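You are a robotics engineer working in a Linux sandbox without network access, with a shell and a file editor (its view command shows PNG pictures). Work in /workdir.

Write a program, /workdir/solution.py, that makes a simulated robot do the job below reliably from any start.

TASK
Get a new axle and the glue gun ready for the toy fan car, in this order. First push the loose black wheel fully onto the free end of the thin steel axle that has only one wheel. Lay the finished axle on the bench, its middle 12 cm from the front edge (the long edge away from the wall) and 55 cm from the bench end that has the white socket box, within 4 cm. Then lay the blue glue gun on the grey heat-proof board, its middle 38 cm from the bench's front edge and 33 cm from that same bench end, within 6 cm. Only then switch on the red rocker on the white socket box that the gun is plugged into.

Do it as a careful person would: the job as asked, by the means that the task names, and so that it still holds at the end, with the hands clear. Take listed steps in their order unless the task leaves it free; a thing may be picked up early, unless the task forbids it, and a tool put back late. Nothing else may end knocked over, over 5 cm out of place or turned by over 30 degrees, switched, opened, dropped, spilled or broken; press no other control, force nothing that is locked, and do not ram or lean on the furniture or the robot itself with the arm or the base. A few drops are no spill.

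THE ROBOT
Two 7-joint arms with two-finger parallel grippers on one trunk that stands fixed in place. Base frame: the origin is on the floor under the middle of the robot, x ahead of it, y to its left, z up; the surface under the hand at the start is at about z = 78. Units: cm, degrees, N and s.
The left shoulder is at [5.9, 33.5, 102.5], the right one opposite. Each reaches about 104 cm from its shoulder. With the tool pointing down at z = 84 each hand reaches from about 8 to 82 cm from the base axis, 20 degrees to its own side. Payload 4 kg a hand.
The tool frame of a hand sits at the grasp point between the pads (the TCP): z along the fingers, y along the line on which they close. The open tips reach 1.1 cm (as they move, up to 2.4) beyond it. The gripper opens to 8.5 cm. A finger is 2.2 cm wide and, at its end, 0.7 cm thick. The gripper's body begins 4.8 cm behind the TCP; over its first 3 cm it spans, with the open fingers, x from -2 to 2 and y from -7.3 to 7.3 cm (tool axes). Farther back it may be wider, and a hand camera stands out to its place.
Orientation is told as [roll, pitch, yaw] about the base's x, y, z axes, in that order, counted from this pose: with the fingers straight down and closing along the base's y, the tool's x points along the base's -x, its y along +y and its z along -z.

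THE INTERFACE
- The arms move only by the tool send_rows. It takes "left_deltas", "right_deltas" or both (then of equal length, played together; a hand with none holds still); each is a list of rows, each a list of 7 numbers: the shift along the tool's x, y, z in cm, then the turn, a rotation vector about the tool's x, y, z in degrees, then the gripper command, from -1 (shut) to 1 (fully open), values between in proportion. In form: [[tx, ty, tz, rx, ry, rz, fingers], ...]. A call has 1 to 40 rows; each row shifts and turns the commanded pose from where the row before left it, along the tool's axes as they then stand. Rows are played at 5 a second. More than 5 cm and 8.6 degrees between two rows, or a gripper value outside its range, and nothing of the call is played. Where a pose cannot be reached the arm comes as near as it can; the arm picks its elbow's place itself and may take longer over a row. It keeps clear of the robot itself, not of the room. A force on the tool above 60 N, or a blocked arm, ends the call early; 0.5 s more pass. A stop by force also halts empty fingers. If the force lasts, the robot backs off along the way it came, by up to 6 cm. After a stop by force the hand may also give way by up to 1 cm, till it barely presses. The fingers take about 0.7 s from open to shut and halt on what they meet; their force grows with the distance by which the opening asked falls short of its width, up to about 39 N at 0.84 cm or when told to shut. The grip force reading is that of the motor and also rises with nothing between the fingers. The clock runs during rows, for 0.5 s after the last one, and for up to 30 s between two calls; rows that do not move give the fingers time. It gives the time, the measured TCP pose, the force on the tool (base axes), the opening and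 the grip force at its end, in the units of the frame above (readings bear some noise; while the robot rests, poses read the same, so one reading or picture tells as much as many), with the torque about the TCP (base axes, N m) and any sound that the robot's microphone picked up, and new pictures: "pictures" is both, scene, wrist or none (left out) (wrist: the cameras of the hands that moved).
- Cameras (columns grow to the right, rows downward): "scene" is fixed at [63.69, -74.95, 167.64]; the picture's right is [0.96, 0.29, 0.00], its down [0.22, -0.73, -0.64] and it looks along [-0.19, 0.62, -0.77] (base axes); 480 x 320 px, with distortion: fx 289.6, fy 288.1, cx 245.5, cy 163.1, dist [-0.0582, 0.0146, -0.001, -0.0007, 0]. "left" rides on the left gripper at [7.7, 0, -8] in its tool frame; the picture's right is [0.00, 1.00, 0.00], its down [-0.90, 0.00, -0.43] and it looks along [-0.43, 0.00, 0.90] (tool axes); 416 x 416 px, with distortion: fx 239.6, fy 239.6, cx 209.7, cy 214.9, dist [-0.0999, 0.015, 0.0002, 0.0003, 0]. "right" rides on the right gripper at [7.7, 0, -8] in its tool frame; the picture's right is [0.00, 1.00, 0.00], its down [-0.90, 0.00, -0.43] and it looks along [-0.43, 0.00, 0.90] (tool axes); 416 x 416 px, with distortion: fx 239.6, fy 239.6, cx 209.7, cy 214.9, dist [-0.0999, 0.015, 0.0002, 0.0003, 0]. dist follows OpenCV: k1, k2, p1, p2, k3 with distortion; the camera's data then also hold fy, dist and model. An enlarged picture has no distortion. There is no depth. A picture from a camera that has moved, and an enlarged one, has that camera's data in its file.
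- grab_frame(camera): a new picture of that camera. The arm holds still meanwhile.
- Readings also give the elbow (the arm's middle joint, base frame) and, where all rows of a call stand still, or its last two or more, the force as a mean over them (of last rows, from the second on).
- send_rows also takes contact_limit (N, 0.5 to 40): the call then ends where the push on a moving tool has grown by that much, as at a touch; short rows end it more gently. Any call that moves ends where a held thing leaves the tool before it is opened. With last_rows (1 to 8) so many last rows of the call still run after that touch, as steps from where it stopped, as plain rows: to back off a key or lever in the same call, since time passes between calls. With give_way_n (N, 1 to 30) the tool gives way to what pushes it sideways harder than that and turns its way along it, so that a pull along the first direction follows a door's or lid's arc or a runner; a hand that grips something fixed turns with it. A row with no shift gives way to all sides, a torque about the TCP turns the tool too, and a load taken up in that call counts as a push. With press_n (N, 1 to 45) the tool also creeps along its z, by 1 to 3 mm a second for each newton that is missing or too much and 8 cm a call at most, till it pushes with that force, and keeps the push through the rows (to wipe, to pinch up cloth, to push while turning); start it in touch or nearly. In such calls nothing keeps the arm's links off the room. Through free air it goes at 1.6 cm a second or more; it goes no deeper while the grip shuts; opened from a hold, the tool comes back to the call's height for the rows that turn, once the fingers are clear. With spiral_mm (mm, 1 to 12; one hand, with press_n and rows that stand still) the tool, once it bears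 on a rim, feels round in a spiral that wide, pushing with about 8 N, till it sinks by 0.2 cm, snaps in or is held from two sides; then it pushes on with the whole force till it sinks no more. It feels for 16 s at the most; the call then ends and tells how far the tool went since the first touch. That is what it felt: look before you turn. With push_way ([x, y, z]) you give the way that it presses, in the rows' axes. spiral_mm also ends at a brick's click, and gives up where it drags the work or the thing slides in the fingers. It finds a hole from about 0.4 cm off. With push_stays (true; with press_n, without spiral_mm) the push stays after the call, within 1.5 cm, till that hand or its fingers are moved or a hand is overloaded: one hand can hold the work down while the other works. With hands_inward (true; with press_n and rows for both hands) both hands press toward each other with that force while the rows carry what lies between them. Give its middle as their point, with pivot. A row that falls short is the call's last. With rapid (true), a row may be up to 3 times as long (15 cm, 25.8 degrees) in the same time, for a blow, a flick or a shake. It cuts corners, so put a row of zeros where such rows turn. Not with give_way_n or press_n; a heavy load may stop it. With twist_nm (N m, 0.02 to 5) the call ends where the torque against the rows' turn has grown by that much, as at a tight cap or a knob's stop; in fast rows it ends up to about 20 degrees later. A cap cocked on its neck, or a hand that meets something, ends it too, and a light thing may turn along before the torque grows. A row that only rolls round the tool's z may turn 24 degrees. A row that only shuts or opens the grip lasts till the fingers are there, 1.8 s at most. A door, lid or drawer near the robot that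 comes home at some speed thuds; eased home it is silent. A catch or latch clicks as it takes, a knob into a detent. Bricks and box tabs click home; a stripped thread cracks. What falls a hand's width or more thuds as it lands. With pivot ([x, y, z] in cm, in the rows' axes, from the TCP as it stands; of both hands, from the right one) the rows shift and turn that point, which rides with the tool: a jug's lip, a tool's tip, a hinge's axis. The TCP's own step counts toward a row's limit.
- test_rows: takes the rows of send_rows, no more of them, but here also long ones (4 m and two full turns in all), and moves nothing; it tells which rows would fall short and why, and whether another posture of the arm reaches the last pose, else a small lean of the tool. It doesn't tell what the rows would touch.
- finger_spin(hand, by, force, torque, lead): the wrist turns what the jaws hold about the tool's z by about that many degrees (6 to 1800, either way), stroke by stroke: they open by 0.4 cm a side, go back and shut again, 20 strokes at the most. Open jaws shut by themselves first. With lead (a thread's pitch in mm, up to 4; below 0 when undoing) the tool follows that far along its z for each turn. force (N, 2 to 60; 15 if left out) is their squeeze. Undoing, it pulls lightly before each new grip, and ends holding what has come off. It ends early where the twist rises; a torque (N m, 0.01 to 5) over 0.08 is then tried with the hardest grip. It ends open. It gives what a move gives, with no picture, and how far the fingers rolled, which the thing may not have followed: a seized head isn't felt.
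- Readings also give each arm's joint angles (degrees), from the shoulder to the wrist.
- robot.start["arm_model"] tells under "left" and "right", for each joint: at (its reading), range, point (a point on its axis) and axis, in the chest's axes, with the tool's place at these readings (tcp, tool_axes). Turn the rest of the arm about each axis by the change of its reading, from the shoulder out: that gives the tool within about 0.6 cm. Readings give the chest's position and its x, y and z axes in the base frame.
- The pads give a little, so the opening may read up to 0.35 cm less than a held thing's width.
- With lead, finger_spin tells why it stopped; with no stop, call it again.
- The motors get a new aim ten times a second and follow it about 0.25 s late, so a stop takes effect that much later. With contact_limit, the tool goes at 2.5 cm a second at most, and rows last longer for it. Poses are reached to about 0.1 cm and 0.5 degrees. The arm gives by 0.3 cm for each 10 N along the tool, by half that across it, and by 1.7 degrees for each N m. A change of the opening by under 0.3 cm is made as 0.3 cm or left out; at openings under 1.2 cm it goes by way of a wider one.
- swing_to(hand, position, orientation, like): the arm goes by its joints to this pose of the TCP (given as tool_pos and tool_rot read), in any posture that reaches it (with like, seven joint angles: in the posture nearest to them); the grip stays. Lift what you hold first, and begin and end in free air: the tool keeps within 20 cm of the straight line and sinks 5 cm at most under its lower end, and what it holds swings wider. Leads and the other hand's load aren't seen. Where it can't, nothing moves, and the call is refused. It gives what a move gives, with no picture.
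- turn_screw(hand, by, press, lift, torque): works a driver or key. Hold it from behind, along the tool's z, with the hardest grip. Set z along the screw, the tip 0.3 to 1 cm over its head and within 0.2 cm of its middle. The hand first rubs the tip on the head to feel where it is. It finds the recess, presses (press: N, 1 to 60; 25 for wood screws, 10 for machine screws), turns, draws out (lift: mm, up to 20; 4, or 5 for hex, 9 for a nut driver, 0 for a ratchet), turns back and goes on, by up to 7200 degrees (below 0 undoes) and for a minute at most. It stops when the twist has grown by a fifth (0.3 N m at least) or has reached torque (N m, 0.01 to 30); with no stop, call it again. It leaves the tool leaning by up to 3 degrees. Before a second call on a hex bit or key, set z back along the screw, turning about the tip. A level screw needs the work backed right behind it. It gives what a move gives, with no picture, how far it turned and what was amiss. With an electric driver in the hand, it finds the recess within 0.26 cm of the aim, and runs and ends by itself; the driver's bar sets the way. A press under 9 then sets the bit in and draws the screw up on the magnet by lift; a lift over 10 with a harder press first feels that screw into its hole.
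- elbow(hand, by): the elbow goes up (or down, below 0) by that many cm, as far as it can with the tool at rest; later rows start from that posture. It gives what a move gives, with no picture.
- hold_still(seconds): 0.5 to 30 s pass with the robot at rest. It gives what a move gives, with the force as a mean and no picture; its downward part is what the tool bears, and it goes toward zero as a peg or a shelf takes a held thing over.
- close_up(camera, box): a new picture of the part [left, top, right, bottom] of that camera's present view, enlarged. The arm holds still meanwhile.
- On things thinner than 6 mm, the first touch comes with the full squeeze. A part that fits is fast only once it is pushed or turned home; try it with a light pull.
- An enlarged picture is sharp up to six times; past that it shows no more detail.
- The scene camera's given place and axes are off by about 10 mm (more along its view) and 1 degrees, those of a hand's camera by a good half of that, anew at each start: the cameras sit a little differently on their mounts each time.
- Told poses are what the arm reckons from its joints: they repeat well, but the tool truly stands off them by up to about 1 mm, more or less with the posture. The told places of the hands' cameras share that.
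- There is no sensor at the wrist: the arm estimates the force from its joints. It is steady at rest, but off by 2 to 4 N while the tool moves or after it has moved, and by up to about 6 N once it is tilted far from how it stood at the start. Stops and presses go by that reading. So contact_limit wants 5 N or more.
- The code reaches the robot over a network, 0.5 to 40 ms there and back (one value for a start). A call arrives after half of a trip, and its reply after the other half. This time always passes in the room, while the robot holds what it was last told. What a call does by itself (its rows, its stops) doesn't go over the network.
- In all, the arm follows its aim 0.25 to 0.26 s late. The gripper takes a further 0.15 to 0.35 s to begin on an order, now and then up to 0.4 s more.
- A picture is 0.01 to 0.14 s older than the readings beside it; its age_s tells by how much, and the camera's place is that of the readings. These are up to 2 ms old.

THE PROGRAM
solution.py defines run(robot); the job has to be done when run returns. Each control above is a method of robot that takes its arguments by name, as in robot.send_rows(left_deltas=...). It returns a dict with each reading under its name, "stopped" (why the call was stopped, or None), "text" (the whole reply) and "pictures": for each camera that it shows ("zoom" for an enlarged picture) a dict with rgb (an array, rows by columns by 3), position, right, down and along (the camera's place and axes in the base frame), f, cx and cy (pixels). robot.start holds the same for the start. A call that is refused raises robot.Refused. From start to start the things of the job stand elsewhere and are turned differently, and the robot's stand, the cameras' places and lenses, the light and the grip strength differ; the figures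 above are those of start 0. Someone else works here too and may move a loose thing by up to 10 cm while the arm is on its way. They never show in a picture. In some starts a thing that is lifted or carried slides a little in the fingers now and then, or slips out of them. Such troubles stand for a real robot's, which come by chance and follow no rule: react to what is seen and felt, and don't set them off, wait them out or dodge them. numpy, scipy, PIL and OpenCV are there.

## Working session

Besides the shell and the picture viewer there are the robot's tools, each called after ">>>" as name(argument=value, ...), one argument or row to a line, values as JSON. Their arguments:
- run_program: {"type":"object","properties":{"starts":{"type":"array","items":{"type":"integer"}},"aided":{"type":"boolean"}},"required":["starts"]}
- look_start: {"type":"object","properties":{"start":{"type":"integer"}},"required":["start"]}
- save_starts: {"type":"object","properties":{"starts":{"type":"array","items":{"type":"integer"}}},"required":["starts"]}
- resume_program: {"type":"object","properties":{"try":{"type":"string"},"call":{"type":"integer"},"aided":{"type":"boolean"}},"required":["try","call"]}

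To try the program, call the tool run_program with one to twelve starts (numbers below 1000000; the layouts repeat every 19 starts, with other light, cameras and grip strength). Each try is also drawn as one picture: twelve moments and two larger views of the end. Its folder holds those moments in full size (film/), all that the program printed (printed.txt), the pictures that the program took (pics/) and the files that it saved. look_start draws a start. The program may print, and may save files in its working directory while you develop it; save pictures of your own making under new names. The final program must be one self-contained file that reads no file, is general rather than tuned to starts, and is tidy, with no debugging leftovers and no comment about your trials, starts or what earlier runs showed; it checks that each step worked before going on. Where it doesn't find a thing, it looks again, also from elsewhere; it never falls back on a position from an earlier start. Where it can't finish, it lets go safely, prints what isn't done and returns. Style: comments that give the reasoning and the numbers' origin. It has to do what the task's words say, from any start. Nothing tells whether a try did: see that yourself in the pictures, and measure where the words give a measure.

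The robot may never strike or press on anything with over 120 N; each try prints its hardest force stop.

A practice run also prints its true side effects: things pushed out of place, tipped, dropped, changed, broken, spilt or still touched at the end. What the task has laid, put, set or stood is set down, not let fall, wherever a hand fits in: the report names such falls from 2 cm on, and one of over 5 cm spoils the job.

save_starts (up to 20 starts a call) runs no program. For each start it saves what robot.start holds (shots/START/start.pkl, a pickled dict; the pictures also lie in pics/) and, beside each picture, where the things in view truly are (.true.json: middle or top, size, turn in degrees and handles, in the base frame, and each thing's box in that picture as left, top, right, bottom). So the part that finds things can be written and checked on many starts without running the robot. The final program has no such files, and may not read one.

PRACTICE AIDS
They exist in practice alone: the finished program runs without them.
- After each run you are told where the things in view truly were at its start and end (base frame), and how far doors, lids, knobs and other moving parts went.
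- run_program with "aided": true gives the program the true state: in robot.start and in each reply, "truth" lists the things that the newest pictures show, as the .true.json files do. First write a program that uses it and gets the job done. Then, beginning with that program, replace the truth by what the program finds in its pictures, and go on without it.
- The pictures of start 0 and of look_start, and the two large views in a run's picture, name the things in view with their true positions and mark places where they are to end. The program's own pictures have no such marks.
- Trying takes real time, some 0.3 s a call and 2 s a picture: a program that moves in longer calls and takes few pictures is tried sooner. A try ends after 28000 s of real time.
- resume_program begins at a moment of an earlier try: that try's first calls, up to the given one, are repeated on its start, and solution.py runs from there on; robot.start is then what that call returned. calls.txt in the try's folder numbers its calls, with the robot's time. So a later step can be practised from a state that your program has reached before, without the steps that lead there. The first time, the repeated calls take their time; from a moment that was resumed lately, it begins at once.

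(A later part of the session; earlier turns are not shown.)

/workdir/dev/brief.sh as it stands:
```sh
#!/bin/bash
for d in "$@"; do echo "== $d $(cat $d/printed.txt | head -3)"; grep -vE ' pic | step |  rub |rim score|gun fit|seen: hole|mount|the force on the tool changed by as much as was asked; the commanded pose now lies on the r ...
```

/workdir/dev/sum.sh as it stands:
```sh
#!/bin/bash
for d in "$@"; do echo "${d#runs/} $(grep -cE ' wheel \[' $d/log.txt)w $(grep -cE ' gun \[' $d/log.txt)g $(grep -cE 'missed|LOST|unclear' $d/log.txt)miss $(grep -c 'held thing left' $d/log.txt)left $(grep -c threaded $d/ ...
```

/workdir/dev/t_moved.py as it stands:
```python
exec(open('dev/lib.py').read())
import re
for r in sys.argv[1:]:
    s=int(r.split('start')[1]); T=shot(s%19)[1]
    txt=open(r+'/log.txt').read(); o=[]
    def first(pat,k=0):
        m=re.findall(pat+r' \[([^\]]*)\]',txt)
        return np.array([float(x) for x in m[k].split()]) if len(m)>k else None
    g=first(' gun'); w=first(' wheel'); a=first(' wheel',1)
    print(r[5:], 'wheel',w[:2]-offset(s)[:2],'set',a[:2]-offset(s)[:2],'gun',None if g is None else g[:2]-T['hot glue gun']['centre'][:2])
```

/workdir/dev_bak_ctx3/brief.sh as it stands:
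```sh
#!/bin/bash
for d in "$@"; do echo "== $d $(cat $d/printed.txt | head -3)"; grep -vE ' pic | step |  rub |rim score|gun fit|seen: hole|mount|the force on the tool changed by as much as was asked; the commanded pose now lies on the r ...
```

>>> run_program(
  starts=[140,141,142,143,144,145,146,147,148,149,150,151],
)

```text
start 140: the program ran to its end; ended at 292 s after 134 calls; force stops 0; side effects: none; picture: runs/023_start140/film.png
truly, at the start (base frame, cm): big wheel set middle [34.8, 5.0, 79.8], turned -90.0 degrees; bench front strip top [34.0, -35.0, 78.0], turned -90.0 degrees; hot glue gun middle [75.8, -22.8, 79.3], turned 45.0 degrees; grey heat-proof board top [59.0, 7.0, 78.0], turned -90.0 degrees; red socket switch middle [64.4, 25.0, 81.3], turned to -11.0 degrees (shut -11.0, open 11.0); lolly stick offcut middle [52.5, 18.0, 78.1], turned -40.0 degrees; offcut tin middle [53.5, 31.0, 79.4], turned -84.0 degrees; lolly stick offcut middle [54.5, 29.4, 78.2], turned -120.0 degrees; lolly stick offcut middle [52.2, 32.9, 78.2], turned -70.0 degrees; lolly stick offcut middle [55.0, 32.4, 78.2], turned -85.0 degrees; glue gun plug middle [72.0, 24.3, 82.4], turned 0.0 degrees; big pull-off wheel middle [29.0, -7.0, 78.5], turned -90.0 degrees
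truly, at the end (base frame, cm): big wheel set middle [32.8, -14.5, 79.8], turned 180.0 degrees; bench front strip top [34.0, -35.0, 78.0], turned -90.0 degrees; hot glue gun middle [58.6, 7.1, 79.6], turned 42.0 degrees; grey heat-proof board top [59.0, 7.0, 78.0], turned -90.0 degrees; red socket switch middle [64.4, 25.0, 81.3], turned to 10.8 degrees (shut -11.0, open 11.0); big pull-off wheel middle [32.8, -17.9, 79.8], turned -175.0 degrees; battery clip middle [55.2, -35.1, 80.6], turned -139.0 degrees; black and grey motor wire middle [57.8, -34.9, 82.8]; lolly stick offcut middle [52.2, 32.9, 78.2], turned -70.0 degrees; offcut tin middle [53.5, 31.0, 79.4], turned -84.0 degrees; fan car middle [57.4, -38.3, 82.0], turned -139.0 degrees; front car wheels middle [55.4, -36.3, 79.4], turned to -0.1 degrees (shut 0.0, open 360.0); lolly stick offcut middle [54.5, 29.4, 78.2], turned -120.0 degrees; lolly stick offcut middle [55.0, 32.4, 78.2], turned -85.0 degrees; red motor wire middle [58.7, -33.4, 81.0]; wired switch rocker middle [57.6, -28.0, 79.3], turned to -12.0 degrees (shut -12.0, open 12.0)
truly, parts that move: red socket switch turns from -11 (shut) to 11 (open) degrees: -11 at the start, -11 to 10.8 on the way, 10.8 at the end; front car wheels turns from 0 (shut) to 360 (open) degrees: -0.1 at the start, -0.1 to -0.1 on the way, -0.1 at the end; wired switch rocker turns from -12 (shut) to 12 (open) degrees: -12 at the start, -12 to -12 on the way, -12 at the end; pink car propeller turns from 0 (shut) to 360 (open) degrees: -0 at the start, -0 to -0 on the way, -0 at the end; rear car wheels turns from 0 (shut) to 360 (open) degrees: -0.1 at the start, -0.1 to -0.1 on the way, -0.1 at the end; glue gun trigger turns from 0 (shut) to 26 (open) degrees: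 -0 at the start, -0 to -0 on the way, -0 at the end; loaded glue stick slides from 0 (shut) to 74 (open) mm: 0 at the start, 0 to 0 on the way, -0 at the end; glue gun wire stand turns from -18 (shut) to 50 (open) degrees: 0 at the start, -0.1 to 0 on the way, -0.1 at the end

start 141: the program ran to its end; ended at 304 s after 138 calls; force stops 0; side effects: none; picture: runs/023_start141/film.png
truly, at the start (base frame, cm): big wheel set middle [34.8, 5.0, 79.8], turned -90.0 degrees; bench front strip top [34.0, -35.0, 78.0], turned -90.0 degrees; hot glue gun middle [81.2, -27.2, 79.3], turned -84.0 degrees; grey heat-proof board top [59.0, 7.0, 78.0], turned -90.0 degrees; red socket switch middle [64.4, 25.0, 81.3], turned to -11.0 degrees (shut -11.0, open 11.0); big pull-off wheel middle [29.0, -7.0, 78.5], turned -90.0 degrees; wired switch rocker middle [57.6, -28.0, 79.3], turned to -12.0 degrees (shut -12.0, open 12.0); wired rocker switch middle [57.7, -28.2, 78.7], turned -151.0 degrees; black and grey motor wire middle [57.8, -34.9, 82.8]; red motor wire middle [58.7, -33.3, 81.0]; battery clip middle [55.3, -35.1, 80.6], turned -139.0 degrees; front car wheels middle [55.4, -36.3, 79.4], turned to -0.1 degrees (shut 0.0, open 360.0); lolly stick offcut middle [52.5, 18.0, 78.1], turned -40.0 degrees; fan car middle [57.4, -38.3, 82.0], turned -139.0 degrees; offcut tin middle [53.5, 31.0, 79.4], turned -84.0 degrees; lolly stick offcut middle [54.5, 29.5, 78.2], turned -120.0 degrees
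truly, at the end (base frame, cm): big wheel set middle [32.9, -14.6, 79.8], turned 180.0 degrees; bench front strip top [34.0, -35.0, 78.0], turned -90.0 degrees; hot glue gun middle [59.1, 7.1, 79.3], turned -75.0 degrees; grey heat-proof board top [59.0, 7.0, 78.0], turned -90.0 degrees; red socket switch middle [64.4, 25.0, 81.3], turned to 10.9 degrees (shut -11.0, open 11.0); big pull-off wheel middle [32.9, -18.0, 79.8], turned -1.0 degrees; battery clip middle [55.3, -35.1, 80.6], turned -139.0 degrees; black and grey motor wire middle [57.8, -34.9, 82.8]; lolly stick offcut middle [52.2, 33.0, 78.2], turned -70.0 degrees; offcut tin middle [53.5, 31.0, 79.4], turned -84.0 degrees; fan car middle [57.4, -38.3, 82.0], turned -139.0 degrees; front car wheels middle [55.4, -36.3, 79.4], turned to -0.1 degrees (shut 0.0, open 360.0); lolly stick offcut middle [54.5, 29.5, 78.2], turned -120.0 degrees; lolly stick offcut middle [55.0, 32.5, 78.2], turned -85.0 degrees; red motor wire middle [58.7, -33.3, 81.0]; wired switch rocker middle [57.6, -28.0, 79.3], turned to -12.0 degrees (shut -12.0, open 12.0)
truly, parts that move: red socket switch turns from -11 (shut) to 11 (open) degrees: -11 at the start, -11 to 10.9 on the way, 10.9 at the end; wired switch rocker turns from -12 (shut) to 12 (open) degrees: -12 at the start, -12 to -12 on the way, -12 at the end; front car wheels turns from 0 (shut) to 360 (open) degrees: -0.1 at the start, -0.1 to -0.1 on the way, -0.1 at the end; pink car propeller turns from 0 (shut) to 360 (open) degrees: -0 at the start, -0 to -0 on the way, -0 at the end; rear car wheels turns from 0 (shut) to 360 (open) degrees: -0.1 at the start, -0.1 to -0.1 on the way, -0.1 at the end; loaded glue stick slides from 0 (shut) to 74 (open)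 mm: 0 at the start, 0 to 0 on the way, 0 at the end; glue gun trigger turns from 0 (shut) to 26 (open) degrees: -0 at the start, -0 to -0 on the way, -0 at the end; glue gun wire stand turns from -18 (shut) to 50 (open) degrees: 0 at the start, 0 to 0.1 on the way, 0.1 at the end

start 142: the program ran to its end; ended at 385 s after 194 calls; force stops 0; side effects: none; picture: runs/023_start142/film.png
truly, at the start (base frame, cm): big wheel set middle [34.8, 0.0, 79.8], turned -90.0 degrees; bench front strip top [34.0, -40.0, 78.0], turned -90.0 degrees; hot glue gun middle [73.5, -31.9, 79.3], turned 118.0 degrees; grey heat-proof board top [59.0, 2.0, 78.0], turned -90.0 degrees; red socket switch middle [64.4, 20.0, 81.3], turned to -11.0 degrees (shut -11.0, open 11.0); big pull-off wheel middle [29.0, -12.0, 78.5], turned -90.0 degrees; lolly stick offcut middle [52.5, 13.0, 78.1], turned -40.0 degrees; offcut tin middle [53.5, 26.0, 79.4], turned -84.0 degrees; wired switch rocker middle [57.6, -33.0, 79.3], turned to -12.0 degrees (shut -12.0, open 12.0); lolly stick offcut middle [54.5, 24.4, 78.2], turned -120.0 degrees; wired rocker switch middle [57.7, -33.2, 78.7], turned -151.0 degrees; lolly stick offcut middle [52.2, 27.9, 78.2], turned -70.0 degrees; lolly stick offcut middle [55.0, 27.4, 78.2], turned -85.0 degrees; battery clip middle [55.2, -40.1, 80.6], turned -139.0 degrees; red motor wire middle [58.7, -38.4, 81.0]; front car wheels middle [55.4, -41.3, 79.4], turned to -0.1 degrees (shut 0.0, open 360.0)
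truly, at the end (base frame, cm): big wheel set middle [32.9, -19.7, 79.8], turned 180.0 degrees; bench front strip top [34.0, -40.0, 78.0], turned -90.0 degrees; hot glue gun middle [58.9, 2.1, 79.3], turned 117.0 degrees; grey heat-proof board top [59.0, 2.0, 78.0], turned -90.0 degrees; red socket switch middle [64.4, 20.0, 81.3], turned to 10.9 degrees (shut -11.0, open 11.0); big pull-off wheel middle [32.9, -23.1, 79.8], turned -179.0 degrees; lolly stick offcut middle [52.2, 27.9, 78.2], turned -70.0 degrees; offcut tin middle [53.5, 26.0, 79.4], turned -84.0 degrees; battery clip middle [55.2, -40.1, 80.6], turned -139.0 degrees; lolly stick offcut middle [55.0, 27.4, 78.2], turned -85.0 degrees; lolly stick offcut middle [54.5, 24.4, 78.2], turned -120.0 degrees; front car wheels middle [55.4, -41.3, 79.4], turned to -0.1 degrees (shut 0.0, open 360.0); fan car middle [57.4, -43.3, 82.0], turned -139.0 degrees; wired switch rocker middle [57.6, -33.0, 79.3], turned to -12.0 degrees (shut -12.0, open 12.0); wired rocker switch middle [57.7, -33.2, 78.7], turned -151.0 degrees; rear car wheels middle [58.4, -43.9, 79.8], turned to -0.1 degrees (shut 0.0, open 360.0)
truly, parts that move: red socket switch turns from -11 (shut) to 11 (open) degrees: -11 at the start, -11 to 10.9 on the way, 10.9 at the end; wired switch rocker turns from -12 (shut) to 12 (open) degrees: -12 at the start, -12 to -12 on the way, -12 at the end; front car wheels turns from 0 (shut) to 360 (open) degrees: -0.1 at the start, -0.1 to -0.1 on the way, -0.1 at the end; rear car wheels turns from 0 (shut) to 360 (open) degrees: -0.1 at the start, -0.1 to -0.1 on the way, -0.1 at the end; pink car propeller turns from 0 (shut) to 360 (open) degrees: -0 at the start, -0 to -0 on the way,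 -0 at the end; glue gun wire stand turns from -18 (shut) to 50 (open) degrees: 0 at the start, 0 to 0.2 on the way, 0.2 at the end; glue gun trigger turns from 0 (shut) to 26 (open) degrees: -0 at the start, -0 to -0 on the way, -0 at the end; loaded glue stick slides from 0 (shut) to 74 (open) mm: 0 at the start, 0 to 0 on the way, 0 at the end

start 143: the program ran to its end; ended at 466 s after 244 calls; force stops 0; side effects: none; picture: runs/023_start143/film.png
truly, at the start (base frame, cm): big wheel set middle [34.8, 0.0, 79.8], turned -90.0 degrees; bench front strip top [34.0, -40.0, 78.0], turned -90.0 degrees; hot glue gun middle [74.7, -35.0, 79.3], turned 162.0 degrees; grey heat-proof board top [59.0, 2.0, 78.0], turned -90.0 degrees; red socket switch middle [64.4, 20.0, 81.3], turned to -11.0 degrees (shut -11.0, open 11.0); lolly stick offcut middle [52.5, 13.0, 78.1], turned -40.0 degrees; offcut tin middle [53.5, 26.0, 79.4], turned -84.0 degrees; lolly stick offcut middle [54.5, 24.4, 78.2], turned -120.0 degrees; lolly stick offcut middle [52.2, 27.9, 78.2], turned -70.0 degrees; lolly stick offcut middle [55.0, 27.4, 78.2], turned -85.0 degrees; big pull-off wheel middle [29.0, -12.0, 78.5], turned -90.0 degrees; glue gun plug middle [72.0, 19.3, 82.4], turned 0.0 degrees; wired switch rocker middle [57.6, -33.0, 79.3], turned to -12.0 degrees (shut -12.0, open 12.0); wired rocker switch middle [57.7, -33.2, 78.7], turned -151.0 degrees; battery clip middle [55.2, -40.1, 80.6], turned -139.0 degrees; red motor wire middle [58.7, -38.4, 81.0]
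truly, at the end (base frame, cm): big wheel set middle [33.0, -19.6, 79.8], turned 180.0 degrees; bench front strip top [34.0, -40.0, 78.0], turned -90.0 degrees; hot glue gun middle [59.2, 2.1, 79.3], turned 162.0 degrees; grey heat-proof board top [59.0, 2.0, 78.0], turned -90.0 degrees; red socket switch middle [64.4, 20.0, 81.3], turned to 10.8 degrees (shut -11.0, open 11.0); big pull-off wheel middle [32.9, -23.1, 79.8], turned -180.0 degrees; lolly stick offcut middle [52.2, 27.9, 78.2], turned -70.0 degrees; battery clip middle [55.2, -40.1, 80.6], turned -139.0 degrees; offcut tin middle [53.5, 26.0, 79.4], turned -84.0 degrees; lolly stick offcut middle [55.0, 27.4, 78.2], turned -85.0 degrees; front car wheels middle [55.4, -41.3, 79.4], turned to -0.1 degrees (shut 0.0, open 360.0); lolly stick offcut middle [54.5, 24.4, 78.2], turned -120.0 degrees; red motor wire middle [58.7, -38.4, 81.0]; fan car middle [57.4, -43.3, 82.0], turned -139.0 degrees; wired switch rocker middle [57.6, -33.0, 79.3], turned to -12.0 degrees (shut -12.0, open 12.0); wired rocker switch middle [57.7, -33.2, 78.7], turned -151.0 degrees
truly, parts that move: red socket switch turns from -11 (shut) to 11 (open) degrees: -11 at the start, -11 to 10.8 on the way, 10.8 at the end; wired switch rocker turns from -12 (shut) to 12 (open) degrees: -12 at the start, -12 to -12 on the way, -12 at the end; front car wheels turns from 0 (shut) to 360 (open) degrees: -0.1 at the start, -0.1 to -0.1 on the way, -0.1 at the end; rear car wheels turns from 0 (shut) to 360 (open) degrees: -0.1 at the start, -0.1 to -0.1 on the way, -0.1 at the end; pink car propeller turns from 0 (shut) to 360 (open) degrees: -0 at the start, -0 to -0 on the way, -0 at the end; glue gun wire stand turns from -18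 (shut) to 50 (open) degrees: 0 at the start, -0.1 to 0 on the way, -0 at the end; red switch rocker turns from -12 (shut) to 12 (open) degrees: -12 at the start, -12 to -12 on the way, -12 at the end; glue gun trigger turns from 0 (shut) to 26 (open) degrees: -0 at the start, -0 to -0 on the way, -0 at the end

start 144: the program ran to its end; ended at 302 s after 138 calls; force stops 0; side effects: none; picture: runs/023_start144/film.png
truly, at the start (base frame, cm): big wheel set middle [34.8, 0.0, 79.8], turned -90.0 degrees; bench front strip top [34.0, -40.0, 78.0], turned -90.0 degrees; hot glue gun middle [60.2, -16.2, 79.3], turned 89.0 degrees; grey heat-proof board top [59.0, 2.0, 78.0], turned -90.0 degrees; red socket switch middle [64.4, 20.0, 81.3], turned to -11.0 degrees (shut -11.0, open 11.0); lolly stick offcut middle [52.5, 13.0, 78.1], turned -40.0 degrees; offcut tin middle [53.5, 26.0, 79.4], turned -84.0 degrees; big pull-off wheel middle [29.0, -12.0, 78.5], turned -90.0 degrees; lolly stick offcut middle [54.5, 24.4, 78.2], turned -120.0 degrees; lolly stick offcut middle [52.2, 27.9, 78.2], turned -70.0 degrees; glue gun trigger middle [62.2, -17.4, 79.3], turned to -0.0 degrees (shut 0.0, open 26.0); lolly stick offcut middle [55.0, 27.4, 78.2], turned -85.0 degrees; glue gun wire stand middle [63.3, -12.0, 79.4], turned to 0.0 degrees (shut -18.0, open 50.0); wired switch rocker middle [57.6, -33.0, 79.3], turned to -12.0 degrees (shut -12.0, open 12.0); wired rocker switch middle [57.7, -33.2, 78.7], turned -151.0 degrees; glue gun plug middle [72.0, 19.3, 82.4], turned 0.0 degrees
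truly, at the end (base frame, cm): big wheel set middle [32.9, -19.5, 79.8], turned 180.0 degrees; bench front strip top [34.0, -40.0, 78.0], turned -90.0 degrees; hot glue gun middle [59.0, 2.1, 79.3], turned 89.0 degrees; grey heat-proof board top [59.0, 2.0, 78.0], turned -90.0 degrees; red socket switch middle [64.4, 20.0, 81.3], turned to 10.8 degrees (shut -11.0, open 11.0); big pull-off wheel middle [32.9, -22.9, 79.8], turned 180.0 degrees; lolly stick offcut middle [52.2, 27.9, 78.2], turned -70.0 degrees; offcut tin middle [53.5, 26.0, 79.4], turned -84.0 degrees; battery clip middle [55.2, -40.1, 80.6], turned -139.0 degrees; lolly stick offcut middle [55.0, 27.4, 78.2], turned -85.0 degrees; lolly stick offcut middle [54.5, 24.4, 78.2], turned -120.0 degrees; front car wheels middle [55.4, -41.3, 79.4], turned to -0.1 degrees (shut 0.0, open 360.0); fan car middle [57.4, -43.3, 82.0], turned -139.0 degrees; red motor wire middle [58.7, -38.4, 81.0]; wired switch rocker middle [57.6, -33.0, 79.3], turned to -12.0 degrees (shut -12.0, open 12.0); wired rocker switch middle [57.7, -33.2, 78.7], turned -151.0 degrees
truly, parts that move: red socket switch turns from -11 (shut) to 11 (open) degrees: -11 at the start, -11 to 10.8 on the way, 10.8 at the end; glue gun trigger turns from 0 (shut) to 26 (open) degrees: -0 at the start, -0 to -0 on the way, -0 at the end; glue gun wire stand turns from -18 (shut) to 50 (open) degrees: 0 at the start, 0 to 0.1 on the way, 0.1 at the end; wired switch rocker turns from -12 (shut) to 12 (open) degrees: -12 at the start, -12 to -12 on the way, -12 at the end; front car wheels turns from 0 (shut) to 360 (open) degrees: -0.1 at the start, -0.1 to -0.1 on the way, -0.1 at the end; rear car wheels turns from 0 (shut) to 360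 (open) degrees: -0.1 at the start, -0.1 to -0.1 on the way, -0.1 at the end; pink car propeller turns from 0 (shut) to 360 (open) degrees: -0 at the start, -0 to -0 on the way, -0 at the end; loaded glue stick slides from 0 (shut) to 74 (open) mm: 0 at the start, 0 to 0 on the way, 0 at the end

start 145: the program ran to its end; ended at 301 s after 136 calls; force stops 0; side effects: none; picture: runs/023_start145/film.png
truly, at the start (base frame, cm): big wheel set middle [34.8, 0.0, 79.8], turned -90.0 degrees; bench front strip top [34.0, -40.0, 78.0], turned -90.0 degrees; hot glue gun middle [58.4, -17.7, 79.3], turned -60.0 degrees; grey heat-proof board top [59.0, 2.0, 78.0], turned -90.0 degrees; red socket switch middle [64.4, 20.0, 81.3], turned to -11.0 degrees (shut -11.0, open 11.0); loaded glue stick middle [49.5, -14.2, 79.4], slid to 0.0 (shut 0.0, open 7.4); glue gun trigger middle [56.1, -17.6, 79.4], turned to -0.0 degrees (shut 0.0, open 26.0); glue gun wire stand middle [57.9, -22.8, 79.4], turned to 0.0 degrees (shut -18.0, open 50.0); big pull-off wheel middle [29.0, -12.0, 78.5], turned -90.0 degrees; offcut tin middle [53.5, 26.0, 79.4], turned -84.0 degrees; lolly stick offcut middle [52.5, 13.0, 78.1], turned -40.0 degrees; lolly stick offcut middle [54.5, 24.5, 78.2], turned -120.0 degrees; lolly stick offcut middle [52.2, 28.0, 78.2], turned -70.0 degrees; lolly stick offcut middle [55.0, 27.5, 78.2], turned -85.0 degrees; wired switch rocker middle [57.6, -33.0, 79.3], turned to -12.0 degrees (shut -12.0, open 12.0); wired rocker switch middle [57.7, -33.2, 78.7], turned -151.0 degrees
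truly, at the end (base frame, cm): big wheel set middle [33.2, -19.5, 79.8], turned 180.0 degrees; bench front strip top [34.0, -40.0, 78.0], turned -90.0 degrees; hot glue gun middle [59.1, 2.5, 79.3], turned -60.0 degrees; grey heat-proof board top [59.0, 2.0, 78.0], turned -90.0 degrees; red socket switch middle [64.4, 20.0, 81.3], turned to 10.8 degrees (shut -11.0, open 11.0); big pull-off wheel middle [33.2, -23.0, 79.8], turned -1.0 degrees; lolly stick offcut middle [52.2, 28.0, 78.2], turned -70.0 degrees; offcut tin middle [53.5, 26.0, 79.4], turned -84.0 degrees; battery clip middle [55.3, -40.1, 80.6], turned -139.0 degrees; lolly stick offcut middle [55.0, 27.5, 78.2], turned -85.0 degrees; front car wheels middle [55.4, -41.3, 79.4], turned to -0.1 degrees (shut 0.0, open 360.0); lolly stick offcut middle [54.5, 24.5, 78.2], turned -120.0 degrees; fan car middle [57.4, -43.3, 82.0], turned -139.0 degrees; red motor wire middle [58.7, -38.3, 81.0]; wired switch rocker middle [57.6, -33.0, 79.3], turned to -12.0 degrees (shut -12.0, open 12.0); wired rocker switch middle [57.7, -33.2, 78.7], turned -151.0 degrees
truly, parts that move: red socket switch turns from -11 (shut) to 11 (open) degrees: -11 at the start, -11 to 10.8 on the way, 10.8 at the end; loaded glue stick slides from 0 (shut) to 74 (open) mm: 0 at the start, 0 to 0 on the way, 0 at the end; glue gun trigger turns from 0 (shut) to 26 (open) degrees: -0 at the start, -0 to -0 on the way, -0 at the end; glue gun wire stand turns from -18 (shut) to 50 (open) degrees: 0 at the start, 0 to 0 on the way, -0 at the end; wired switch rocker turns from -12 (shut) to 12 (open) degrees: -12 at the start, -12 to -12 on the way, -12 at the end; front car wheels turns from 0 (shut) to 360 (open) degrees: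 -0.1 at the start, -0.1 to -0.1 on the way, -0.1 at the end; rear car wheels turns from 0 (shut) to 360 (open) degrees: -0.1 at the start, -0.1 to -0.1 on the way, -0.1 at the end; pink car propeller turns from 0 (shut) to 360 (open) degrees: -0 at the start, -0 to -0 on the way, -0 at the end

start 146: the program ran to its end; ended at 383 s after 189 calls; force stops 0; side effects: none; picture: runs/023_start146/film.png
truly, at the start (base frame, cm): big wheel set middle [39.8, 5.0, 79.8], turned -90.0 degrees; bench front strip top [39.0, -35.0, 78.0], turned -90.0 degrees; hot glue gun middle [83.1, -21.3, 79.3], turned 114.0 degrees; grey heat-proof board top [64.0, 7.0, 78.0], turned -90.0 degrees; red socket switch middle [69.4, 25.0, 81.3], turned to -11.0 degrees (shut -11.0, open 11.0); lolly stick offcut middle [57.5, 18.0, 78.1], turned -40.0 degrees; big pull-off wheel middle [34.0, -7.0, 78.5], turned -90.0 degrees; offcut tin middle [58.5, 31.0, 79.4], turned -84.0 degrees; lolly stick offcut middle [57.2, 32.9, 78.2], turned -70.0 degrees; lolly stick offcut middle [59.5, 29.4, 78.2], turned -120.0 degrees; lolly stick offcut middle [60.0, 32.4, 78.2], turned -85.0 degrees
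truly, at the end (base frame, cm): big wheel set middle [38.0, -14.5, 79.8], turned 180.0 degrees; bench front strip top [39.0, -35.0, 78.0], turned -90.0 degrees; hot glue gun middle [64.1, 7.1, 79.3], turned 113.0 degrees; grey heat-proof board top [64.0, 7.0, 78.0], turned -90.0 degrees; red socket switch middle [69.4, 25.0, 81.3], turned to 10.8 degrees (shut -11.0, open 11.0); big pull-off wheel middle [37.9, -17.9, 79.8], turned 180.0 degrees; lolly stick offcut middle [57.2, 32.9, 78.2], turned -70.0 degrees; offcut tin middle [58.5, 31.0, 79.4], turned -84.0 degrees; battery clip middle [60.2, -35.1, 80.6], turned -139.0 degrees; lolly stick middle [40.0, -55.0, 78.1], turned -90.0 degrees; black and grey motor wire middle [62.8, -34.9, 82.8]; lolly stick offcut middle [59.5, 29.4, 78.2], turned -120.0 degrees; front car wheels middle [60.4, -36.3, 79.4], turned to -0.1 degrees (shut 0.0, open 360.0); lolly stick middle [45.0, -55.0, 78.1], turned -90.0 degrees; lolly stick offcut middle [60.0, 32.4, 78.2], turned -85.0 degrees; fan car middle [62.4, -38.3, 82.0], turned -139.0 degrees
truly, parts that move: red socket switch turns from -11 (shut) to 11 (open) degrees: -11 at the start, -11 to 10.8 on the way, 10.8 at the end; front car wheels turns from 0 (shut) to 360 (open) degrees: -0.1 at the start, -0.1 to -0.1 on the way, -0.1 at the end; wired switch rocker turns from -12 (shut) to 12 (open) degrees: -12 at the start, -12 to -12 on the way, -12 at the end; rear car wheels turns from 0 (shut) to 360 (open) degrees: -0.1 at the start, -0.1 to -0.1 on the way, -0.1 at the end; pink car propeller turns from 0 (shut) to 360 (open) degrees: -0 at the start, -0 to -0 on the way, -0 at the end; glue gun wire stand turns from -18 (shut) to 50 (open) degrees: 0 at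 the start, -0.3 to 0.1 on the way, -0.3 at the end; glue gun trigger turns from 0 (shut) to 26 (open) degrees: -0 at the start, -0 to -0 on the way, -0 at the end; loaded glue stick slides from 0 (shut) to 74 (open) mm: 0 at the start, 0 to 0 on the way, 0 at the end

start 147: the program ran to its end; ended at 294 s after 132 calls; force stops 0; side effects: none; picture: runs/023_start147/film.png
truly, at the start (base frame, cm): big wheel set middle [34.8, 5.0, 79.8], turned -90.0 degrees; bench front strip top [34.0, -35.0, 78.0], turned -90.0 degrees; hot glue gun middle [72.2, -18.6, 79.3], turned 82.0 degrees; grey heat-proof board top [59.0, 7.0, 78.0], turned -90.0 degrees; red socket switch middle [64.4, 25.0, 81.3], turned to -11.0 degrees (shut -11.0, open 11.0); big pull-off wheel middle [29.0, -7.0, 78.5], turned -90.0 degrees; wired switch rocker middle [57.6, -28.0, 79.3], turned to -12.0 degrees (shut -12.0, open 12.0); black and grey motor wire middle [57.8, -34.9, 82.8]; wired rocker switch middle [57.7, -28.2, 78.7], turned -151.0 degrees; battery clip middle [55.3, -35.1, 80.6], turned -139.0 degrees; red motor wire middle [58.7, -33.3, 81.0]; lolly stick offcut middle [52.5, 18.0, 78.1], turned -40.0 degrees; offcut tin middle [53.5, 31.0, 79.4], turned -84.0 degrees; lolly stick offcut middle [52.2, 33.0, 78.2], turned -70.0 degrees; lolly stick offcut middle [54.5, 29.5, 78.2], turned -120.0 degrees; front car wheels middle [55.4, -36.3, 79.4], turned to -0.1 degrees (shut 0.0, open 360.0)
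truly, at the end (base frame, cm): big wheel set middle [32.8, -14.6, 79.8], turned 180.0 degrees; bench front strip top [34.0, -35.0, 78.0], turned -90.0 degrees; hot glue gun middle [58.7, 7.1, 79.3], turned 82.0 degrees; grey heat-proof board top [59.0, 7.0, 78.0], turned -90.0 degrees; red socket switch middle [64.4, 25.0, 81.3], turned to 10.8 degrees (shut -11.0, open 11.0); big pull-off wheel middle [32.8, -18.1, 79.8], turned -168.0 degrees; battery clip middle [55.3, -35.1, 80.6], turned -139.0 degrees; black and grey motor wire middle [57.8, -34.9, 82.8]; lolly stick offcut middle [52.2, 33.0, 78.2], turned -70.0 degrees; offcut tin middle [53.5, 31.0, 79.4], turned -84.0 degrees; fan car middle [57.4, -38.3, 82.0], turned -139.0 degrees; front car wheels middle [55.4, -36.3, 79.4], turned to -0.1 degrees (shut 0.0, open 360.0); lolly stick offcut middle [54.5, 29.5, 78.2], turned -120.0 degrees; red motor wire middle [58.7, -33.3, 81.0]; lolly stick offcut middle [55.0, 32.5, 78.2], turned -85.0 degrees; wired switch rocker middle [57.6, -28.0, 79.3], turned to -12.0 degrees (shut -12.0, open 12.0)
truly, parts that move: red socket switch turns from -11 (shut) to 11 (open) degrees: -11 at the start, -11 to 10.8 on the way, 10.8 at the end; wired switch rocker turns from -12 (shut) to 12 (open) degrees: -12 at the start, -12 to -12 on the way, -12 at the end; front car wheels turns from 0 (shut) to 360 (open) degrees: -0.1 at the start, -0.1 to -0.1 on the way, -0.1 at the end; pink car propeller turns from 0 (shut) to 360 (open) degrees: -0 at the start, -0 to -0 on the way, -0 at the end; rear car wheels turns from 0 (shut) to 360 (open) degrees: -0.1 at the start, -0.1 to -0.1 on the way, -0.1 at the end; glue gun trigger turns from 0 (shut) to 26 (open) degrees: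 -0 at the start, -0 to -0 on the way, -0 at the end; glue gun wire stand turns from -18 (shut) to 50 (open) degrees: 0 at the start, 0 to 0.4 on the way, 0.4 at the end; loaded glue stick slides from 0 (shut) to 74 (open) mm: 0 at the start, 0 to 0 on the way, 0 at the end

start 148: the program ran to its end; ended at 291 s after 137 calls; force stops 0; side effects: none; picture: runs/023_start148/film.png
truly, at the start (base frame, cm): big wheel set middle [34.8, 5.0, 79.8], turned -90.0 degrees; bench front strip top [34.0, -35.0, 78.0], turned -90.0 degrees; hot glue gun middle [78.8, -19.7, 79.3], turned -154.0 degrees; grey heat-proof board top [59.0, 7.0, 78.0], turned -90.0 degrees; red socket switch middle [64.4, 25.0, 81.3], turned to -11.0 degrees (shut -11.0, open 11.0); lolly stick offcut middle [52.5, 18.0, 78.1], turned -40.0 degrees; big pull-off wheel middle [29.0, -7.0, 78.5], turned -90.0 degrees; offcut tin middle [53.5, 31.0, 79.4], turned -84.0 degrees; wired switch rocker middle [57.6, -28.0, 79.3], turned to -12.0 degrees (shut -12.0, open 12.0); lolly stick offcut middle [54.5, 29.4, 78.2], turned -120.0 degrees; black and grey motor wire middle [57.8, -34.9, 82.8]; wired rocker switch middle [57.7, -28.2, 78.7], turned -151.0 degrees; lolly stick offcut middle [52.2, 32.9, 78.2], turned -70.0 degrees; lolly stick offcut middle [55.0, 32.4, 78.2], turned -85.0 degrees; red motor wire middle [58.7, -33.4, 81.0]; battery clip middle [55.2, -35.1, 80.6], turned -139.0 degrees
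truly, at the end (base frame, cm): big wheel set middle [32.7, -14.7, 79.8], turned 180.0 degrees; bench front strip top [34.0, -35.0, 78.0], turned -90.0 degrees; hot glue gun middle [59.0, 7.1, 79.3], turned -154.0 degrees; grey heat-proof board top [59.0, 7.0, 78.0], turned -90.0 degrees; red socket switch middle [64.4, 25.0, 81.3], turned to 10.8 degrees (shut -11.0, open 11.0); big pull-off wheel middle [32.7, -18.1, 79.8], turned 180.0 degrees; battery clip middle [55.2, -35.1, 80.6], turned -139.0 degrees; black and grey motor wire middle [57.8, -34.9, 82.8]; lolly stick offcut middle [52.2, 32.9, 78.2], turned -70.0 degrees; offcut tin middle [53.5, 31.0, 79.4], turned -84.0 degrees; fan car middle [57.4, -38.3, 82.0], turned -139.0 degrees; front car wheels middle [55.4, -36.3, 79.4], turned to -0.1 degrees (shut 0.0, open 360.0); lolly stick offcut middle [54.5, 29.4, 78.2], turned -120.0 degrees; lolly stick offcut middle [55.0, 32.4, 78.2], turned -85.0 degrees; red motor wire middle [58.7, -33.4, 81.0]; wired switch rocker middle [57.6, -28.0, 79.3], turned to -12.0 degrees (shut -12.0, open 12.0)
truly, parts that move: red socket switch turns from -11 (shut) to 11 (open) degrees: -11 at the start, -11 to 10.8 on the way, 10.8 at the end; wired switch rocker turns from -12 (shut) to 12 (open) degrees: -12 at the start, -12 to -12 on the way, -12 at the end; front car wheels turns from 0 (shut) to 360 (open) degrees: -0.1 at the start, -0.1 to -0.1 on the way, -0.1 at the end; pink car propeller turns from 0 (shut) to 360 (open) degrees: -0 at the start, -0 to -0 on the way, -0 at the end; rear car wheels turns from 0 (shut) to 360 (open) degrees: -0.1 at the start, -0.1 to -0.1 on the way, -0.1 at the end; glue gun wire stand turns from -18 (shut) to 50 (open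) degrees: 0 at the start, 0 to 0.7 on the way, 0.7 at the end; glue gun trigger turns from 0 (shut) to 26 (open) degrees: -0 at the start, -0 to -0 on the way, -0 at the end; loaded glue stick slides from 0 (shut) to 74 (open) mm: 0 at the start, 0 to 0 on the way, 0 at the end

start 149: the program ran to its end; ended at 371 s after 187 calls; force stops 0; side effects: none; picture: runs/023_start149/film.png
truly, at the start (base frame, cm): big wheel set middle [34.8, 5.0, 79.8], turned -90.0 degrees; bench front strip top [34.0, -35.0, 78.0], turned -90.0 degrees; hot glue gun middle [73.5, -18.5, 79.3], turned -165.0 degrees; grey heat-proof board top [59.0, 7.0, 78.0], turned -90.0 degrees; red socket switch middle [64.4, 25.0, 81.3], turned to -11.0 degrees (shut -11.0, open 11.0); big pull-off wheel middle [29.0, -7.0, 78.5], turned -90.0 degrees; wired switch rocker middle [57.6, -28.0, 79.3], turned to -12.0 degrees (shut -12.0, open 12.0); lolly stick offcut middle [52.5, 18.0, 78.1], turned -40.0 degrees; wired rocker switch middle [57.7, -28.2, 78.7], turned -151.0 degrees; black and grey motor wire middle [57.8, -34.9, 82.8]; glue gun wire stand middle [68.7, -16.7, 79.4], turned to 0.0 degrees (shut -18.0, open 50.0); red motor wire middle [58.7, -33.4, 81.0]; brown clip wire middle [55.9, -33.3, 79.5]; offcut tin middle [53.5, 31.0, 79.4], turned -84.0 degrees; battery clip middle [55.2, -35.1, 80.6], turned -139.0 degrees; lolly stick offcut middle [54.5, 29.4, 78.2], turned -120.0 degrees
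truly, at the end (base frame, cm): big wheel set middle [33.0, -14.7, 79.8], turned -180.0 degrees; bench front strip top [34.0, -35.0, 78.0], turned -90.0 degrees; hot glue gun middle [59.0, 7.1, 79.3], turned -166.0 degrees; grey heat-proof board top [59.0, 7.0, 78.0], turned -90.0 degrees; red socket switch middle [64.4, 25.0, 81.3], turned to 10.9 degrees (shut -11.0, open 11.0); big pull-off wheel middle [33.0, -18.1, 79.8], turned 0.0 degrees; battery clip middle [55.2, -35.1, 80.6], turned -139.0 degrees; black and grey motor wire middle [57.8, -34.9, 82.8]; lolly stick offcut middle [52.2, 32.9, 78.2], turned -70.0 degrees; offcut tin middle [53.5, 31.0, 79.4], turned -84.0 degrees; fan car middle [57.4, -38.3, 82.0], turned -139.0 degrees; front car wheels middle [55.4, -36.3, 79.4], turned to -0.1 degrees (shut 0.0, open 360.0); lolly stick offcut middle [54.5, 29.4, 78.2], turned -120.0 degrees; lolly stick offcut middle [55.0, 32.4, 78.2], turned -85.0 degrees; red motor wire middle [58.7, -33.4, 81.0]; wired switch rocker middle [57.6, -28.0, 79.3], turned to -12.0 degrees (shut -12.0, open 12.0)
truly, parts that move: red socket switch turns from -11 (shut) to 11 (open) degrees: -11 at the start, -11 to 10.9 on the way, 10.9 at the end; wired switch rocker turns from -12 (shut) to 12 (open) degrees: -12 at the start, -12 to -12 on the way, -12 at the end; glue gun wire stand turns from -18 (shut) to 50 (open) degrees: 0 at the start, 0 to 2.4 on the way, 2.4 at the end; front car wheels turns from 0 (shut) to 360 (open) degrees: -0.1 at the start, -0.1 to -0.1 on the way, -0.1 at the end; pink car propeller turns from 0 (shut) to 360 (open) degrees: -0 at the start, -0 to -0 on the way, -0 at the end; rear car wheels turns from 0 (shut) to 360 (open) degrees: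 -0.1 at the start, -0.1 to -0.1 on the way, -0.1 at the end; glue gun trigger turns from 0 (shut) to 26 (open) degrees: -0 at the start, -0 to -0 on the way, -0 at the end; loaded glue stick slides from 0 (shut) to 74 (open) mm: 0 at the start, 0 to 0 on the way, 0 at the end

start 150: the program ran to its end; ended at 324 s after 138 calls; force stops 0; side effects: none; picture: runs/023_start150/film.png
truly, at the start (base frame, cm): big wheel set middle [39.8, 10.0, 79.8], turned -90.0 degrees; bench front strip top [39.0, -30.0, 78.0], turned -90.0 degrees; hot glue gun middle [79.1, -14.2, 79.3], turned -133.0 degrees; grey heat-proof board top [64.0, 12.0, 78.0], turned -90.0 degrees; red socket switch middle [69.4, 30.0, 81.3], turned to -11.0 degrees (shut -11.0, open 11.0); big pull-off wheel middle [34.0, -2.0, 78.5], turned -90.0 degrees; wired switch rocker middle [62.6, -23.0, 79.3], turned to -12.0 degrees (shut -12.0, open 12.0); wired rocker switch middle [62.7, -23.2, 78.7], turned -151.0 degrees; battery clip middle [60.2, -30.1, 80.6], turned -139.0 degrees; front car wheels middle [60.4, -31.3, 79.4], turned to -0.1 degrees (shut 0.0, open 360.0); fan car middle [62.4, -33.3, 82.0], turned -139.0 degrees; glue gun wire stand middle [74.0, -15.3, 79.4], turned to 0.0 degrees (shut -18.0, open 50.0); rear car wheels middle [63.4, -33.9, 79.8], turned to -0.1 degrees (shut 0.0, open 360.0); pink car propeller middle [66.0, -35.9, 83.1], turned to -0.0 degrees (shut 0.0, open 360.0); lolly stick offcut middle [57.5, 23.0, 78.1], turned -40.0 degrees; glue gun trigger middle [78.5, -12.0, 79.3], turned to -0.0 degrees (shut 0.0, open 26.0)
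truly, at the end (base frame, cm): big wheel set middle [38.0, -9.5, 79.8], turned -179.0 degrees; bench front strip top [39.0, -30.0, 78.0], turned -90.0 degrees; hot glue gun middle [63.7, 11.9, 79.4], turned 58.0 degrees; grey heat-proof board top [64.0, 12.0, 78.0], turned -90.0 degrees; red socket switch middle [69.4, 30.0, 81.3], turned to 10.9 degrees (shut -11.0, open 11.0); big pull-off wheel middle [38.0, -13.0, 79.8], turned -179.0 degrees; lolly stick middle [40.0, -50.0, 78.1], turned -90.0 degrees; lolly stick middle [45.0, -50.0, 78.1], turned -90.0 degrees; battery clip middle [60.2, -30.1, 80.6], turned -139.0 degrees; lolly stick offcut middle [57.2, 37.9, 78.2], turned -70.0 degrees; offcut tin middle [58.5, 36.0, 79.4], turned -84.0 degrees; black and grey motor wire middle [62.8, -29.9, 82.8]; front car wheels middle [60.4, -31.3, 79.4], turned to -0.1 degrees (shut 0.0, open 360.0); lolly stick offcut middle [57.5, 23.0, 78.1], turned -40.0 degrees; fan car middle [62.4, -33.3, 82.0], turned -139.0 degrees; lolly stick offcut middle [59.5, 34.4, 78.2], turned -120.0 degrees
truly, parts that move: red socket switch turns from -11 (shut) to 11 (open) degrees: -11 at the start, -11 to 10.9 on the way, 10.9 at the end; wired switch rocker turns from -12 (shut) to 12 (open) degrees: -12 at the start, -12 to -12 on the way, -12 at the end; front car wheels turns from 0 (shut) to 360 (open) degrees: -0.1 at the start, -0.1 to -0.1 on the way, -0.1 at the end; glue gun wire stand turns from -18 (shut) to 50 (open) degrees: 0 at the start, -0.1 to 1.4 on the way, 1.4 at the end; rear car wheels turns from 0 (shut) to 360 (open) degrees: -0.1 at the start, -0.1 to -0.1 on the way, -0.1 at the end; pink car propeller turns from 0 (shut) to 360 (open) degrees: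 -0 at the start, -0 to -0 on the way, -0 at the end; glue gun trigger turns from 0 (shut) to 26 (open) degrees: -0 at the start, -0 to -0 on the way, -0 at the end; loaded glue stick slides from 0 (shut) to 74 (open) mm: 0 at the start, 0 to 0 on the way, 0 at the end

start 151: the program ran to its end; ended at 306 s after 137 calls; force stops 0; side effects: none; picture: runs/023_start151/film.png
truly, at the start (base frame, cm): big wheel set middle [34.8, 10.0, 79.8], turned -90.0 degrees; bench front strip top [34.0, -30.0, 78.0], turned -90.0 degrees; hot glue gun middle [81.9, -16.8, 79.3], turned -67.0 degrees; grey heat-proof board top [59.0, 12.0, 78.0], turned -90.0 degrees; red socket switch middle [64.4, 30.0, 81.3], turned to -11.0 degrees (shut -11.0, open 11.0); offcut tin middle [53.5, 36.0, 79.4], turned -84.0 degrees; lolly stick offcut middle [52.5, 23.0, 78.1], turned -40.0 degrees; lolly stick offcut middle [54.5, 34.4, 78.2], turned -120.0 degrees; lolly stick offcut middle [52.2, 37.9, 78.2], turned -70.0 degrees; lolly stick offcut middle [55.0, 37.4, 78.2], turned -85.0 degrees; glue gun plug middle [72.0, 29.3, 82.4], turned 0.0 degrees; big pull-off wheel middle [29.0, -2.0, 78.5], turned -90.0 degrees; wired switch rocker middle [57.6, -23.0, 79.3], turned to -12.0 degrees (shut -12.0, open 12.0); battery clip middle [55.2, -30.1, 80.6], turned -139.0 degrees; wired rocker switch middle [57.7, -23.2, 78.7], turned -151.0 degrees; red motor wire middle [58.7, -28.4, 81.0]
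truly, at the end (base frame, cm): big wheel set middle [32.9, -9.6, 79.8], turned -180.0 degrees; bench front strip top [34.0, -30.0, 78.0], turned -90.0 degrees; hot glue gun middle [58.7, 12.0, 79.3], turned -69.0 degrees; grey heat-proof board top [59.0, 12.0, 78.0], turned -90.0 degrees; red socket switch middle [64.4, 30.0, 81.3], turned to 10.9 degrees (shut -11.0, open 11.0); big pull-off wheel middle [32.9, -13.1, 79.8], turned -180.0 degrees; battery clip middle [55.2, -30.1, 80.6], turned -139.0 degrees; black and grey motor wire middle [57.8, -29.9, 82.8]; lolly stick middle [35.0, -50.0, 78.1], turned -90.0 degrees; offcut tin middle [53.5, 36.0, 79.4], turned -84.0 degrees; lolly stick offcut middle [52.2, 37.9, 78.2], turned -70.0 degrees; fan car middle [57.4, -33.3, 82.0], turned -139.0 degrees; lolly stick middle [40.0, -50.0, 78.1], turned -90.0 degrees; front car wheels middle [55.4, -31.3, 79.4], turned to -0.1 degrees (shut 0.0, open 360.0); lolly stick offcut middle [54.5, 34.4, 78.2], turned -120.0 degrees; lolly stick offcut middle [52.5, 23.0, 78.1], turned -40.0 degrees
truly, parts that move: red socket switch turns from -11 (shut) to 11 (open) degrees: -11 at the start, -11 to 10.9 on the way, 10.9 at the end; wired switch rocker turns from -12 (shut) to 12 (open) degrees: -12 at the start, -12 to -12 on the way, -12 at the end; front car wheels turns from 0 (shut) to 360 (open) degrees: -0.1 at the start, -0.1 to -0.1 on the way, -0.1 at the end; pink car propeller turns from 0 (shut) to 360 (open) degrees: -0 at the start, -0 to -0 on the way, -0 at the end; rear car wheels turns from 0 (shut) to 360 (open) degrees: -0.1 at the start, -0.1 to -0.1 on the way, -0.1 at the end; loaded glue stick slides from 0 (shut) to 74 (open) mm: 0 at the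 start, 0 to 0 on the way, 0 at the end; glue gun trigger turns from 0 (shut) to 26 (open) degrees: -0 at the start, -0 to -0 on the way, -0 at the end; glue gun wire stand turns from -18 (shut) to 50 (open) degrees: 0 at the start, -0.8 to 0.1 on the way, -0.8 at the end
```

```bash
cd /workdir && dev/sum.sh runs/023*; python3 dev/t_moved.py runs/023* | awk '{printf "%s; ", $0} END {print ""}' | sed -E 's/023_start//g; s/ +/ /g'; dev/brief.sh runs/023_start142 runs/023_start143 runs/023_start146 runs/023_start149 | grep -E '==|touched|threaded|unclear' | cut -c1-175
```

```text
023_start140 2w 1g 0miss 0left 1thr 1snap 2ax; [0.01 0.03 2.4 ] [-0.01 -0. 1.13] [ 0.03 0.01 -0.54] -4.2 True turn 0 
023_start141 2w 1g 0miss 0left 1thr 1snap 2ax; [-0.06 0.1 2.34] [-0.12 0. 1.32] [-0.13 0.02 -0.55] -3.9 True turn 10 
023_start142 2w 1g 0miss 0left 2thr 1snap 2ax; [-0.03 0.02 2.3 ] [-0.1 -0. 1.29] [-0.17 0. -0.49] -3.9 True turn 0 
023_start143 2w 1g 0miss 0left 2thr 1snap 2ax; [-0. 0.07 2.31] [ 0.03 -0. 1.14] [-0.04 0. -0.51] -5.6 True turn 0 
023_start144 2w 1g 0miss 0left 1thr 1snap 2ax; [-0.04 0.09 2.21] [ 0.03 -0. 1.24] [-0.02 0.02 -0.49] -4.5 True turn 0 
023_start145 2w 1g 0miss 0left 1thr 1snap 2ax; [-0.11 0.01 2.33] [0.04 0. 1.24] [-0.07 0.01 -0.5 ] -4.7 True turn 0 
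023_start146 2w 1g 0miss 0left 1thr 1snap 2ax; [-0.03 0.07 1.82] [-0.15 -0. 1.29] [ 0. 0.01 -0.54] -3.9 True turn 0 
023_start147 2w 1g 0miss 0left 0thr 1snap 2ax; [-0.13 -0.08 2.34] [-0.12 0. 1.27] [-0.02 -0.01 -0.53] -4.2 True turn 0 
023_start148 2w 1g 0miss 0left 1thr 1snap 2ax; [-0.1 0.04 2.32] [-0. 0. 1.27] [-0.05 -0.04 -0.51] -4.8 True turn 0 
023_start149 2w 1g 0miss 0left 1thr 1snap 2ax; [-0.21 0. 2.28] [-0.12 -0. 1.35] [-0.01 -0.03 -0.5 ] -4.5 True turn 0 
023_start150 2w 1g 0miss 0left 1thr 1snap 2ax; [-0.19 -0.14 1.8 ] [-0.22 0. 0.83] [-0.01 -0.04 -0.5 ] -5.5 True turn -170 
023_start151 2w 1g 0miss 0left 1thr 1snap 2ax; [ 0.01 -0.08 2. ] [-0.1 0. 1.4] [ 0.01 -0.07 -0.52] -4.6 True turn 0 
140 wheel [29.06 -7.19] set [31.84 4.92] gun [ 0.04 -0.1 ]; 141 wheel [28.99 -7.05] set [31.83 4.96] gun [-0.23 -0.05]; 142 wheel [28.95 -7.1 ] set [31.78 4.9 ] gun [ 0.08 -0.15]; 143 wheel [29. -7.02] set [31.88 5. ] gun [ 0.31 -0.15]; 144 wheel [29.08 -6.99] set [31.97 5.05] gun [0.12 0.2 ]; 145 wheel [29.05 -6.92] set [31.86 5.06] gun [-0.03 0.32]; 146 wheel [29.03 -7.08] set [31.89 5.06] gun [ 0.21 -0.15]; 147 wheel [29.11 -6.96] set [31.75 5. ] gun [0.16 0. ]; 148 wheel [28.94 -7.05] set [31.8 4.91] gun [0.2 0.1]; 149 wheel [29.06 -7.03] set [31.94 4.94] gun [ 0.35 -0.02]; 150 wheel [29.01 -7.05] set [31.7 4.95] gun [0.12 0.14]; 151 wheel [29.07 -7.06] set [31.8 4.87] gun [-0.01 0.03]; 
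== runs/023_start142 
 123.5 touched: hole [-0.1 0. 2.21] [ 0.03 -0. 1. ] tip [-6.6 -0.06 1.53] off [-0.15 -0.52 0. ] centre [-0.2 -0. 1.42] way [-1. -0.01 0.02] skew 0.93
 181.7 threaded [-0.32 0.22 0.01] 0.29
 202.5 touched: hole [-0.03 0.02 2.3 ] [ 0.01 -0. 1. ] tip [-6.49 -0.02 1.5 ] off [-0.05 -0.54 -0. ] centre [-0.1 -0. 1.29] way [-1. -0. 0.03] skew 2.53
 222.8 threaded [-0.01 0. -0.33] 0.1
== runs/023_start143 
 129.8 touched: hole [-0.04 0.07 2.29] [ 0.02 -0. 1. ] tip [-6.38 -0. 1.39] off [ 0.02 -0.51 0. ] centre [ 0.01 -0. 1.18] way [-1. -0. 0.03] skew 1.14
 189.1 threaded [-0.14 0.25 0.01] 0.29
 211.7 touched: hole [-0.02 0.08 2.27] [ 0.03 -0. 1. ] tip [-6.39 0.04 1.33] off [-0.05 -0.55 0. ] centre [0.01 0. 1.22] way [-1. 0.01 0.02] skew 1.57
 273.4 threaded [-0.28 0.17 0.01] 0.29
 295.9 touched: hole [-0. 0.07 2.31] [ 0.02 -0. 1. ] tip [-6.37 0.03 1.27] off [-0.05 -0.55 0. ] centre [ 0.03 -0. 1.14] way [-1. 0.01 0.02] skew 1.05
== runs/023_start146 
 126.8 touched: hole [-0.03 0.1 1.79] [ 0.03 -0. 1. ] tip [-6.55 0.02 1.38] off [-0.07 -0.55 0. ] centre [-0.15 -0. 1.3 ] way [-1. 0. 0.01] skew 0.86
 190.7 threaded [-0.27 0.18 0.01] 0.29
 213.3 touched: hole [-0.03 0.07 1.82] [0.02 0. 1. ] tip [-6.54 0.01 1.48] off [ 0.03 -0.53 0. ] centre [-0.15 -0. 1.29] way [-1. 0. 0.03] skew 1.84
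== runs/023_start149 
 122.6 touched: hole [-0.18 -0.05 2.23] [0.03 0. 1. ] tip [-6.55 -0.07 1.45] off [-0.12 -0.6 -0. ] centre [-0.16 0. 1.35] way [-1. -0.01 0.02] skew 1.03
 186.4 threaded [-0.25 0.31 -0.01] 0.29
 206.1 touched: hole [-0.21 0. 2.28] [ 0.03 -0. 1. ] tip [-6.52 -0.04 1.46] off [-0.09 -0.58 0. ] centre [-0.12 -0. 1.35] way [-1. -0.01 0.02] skew 0.46
```

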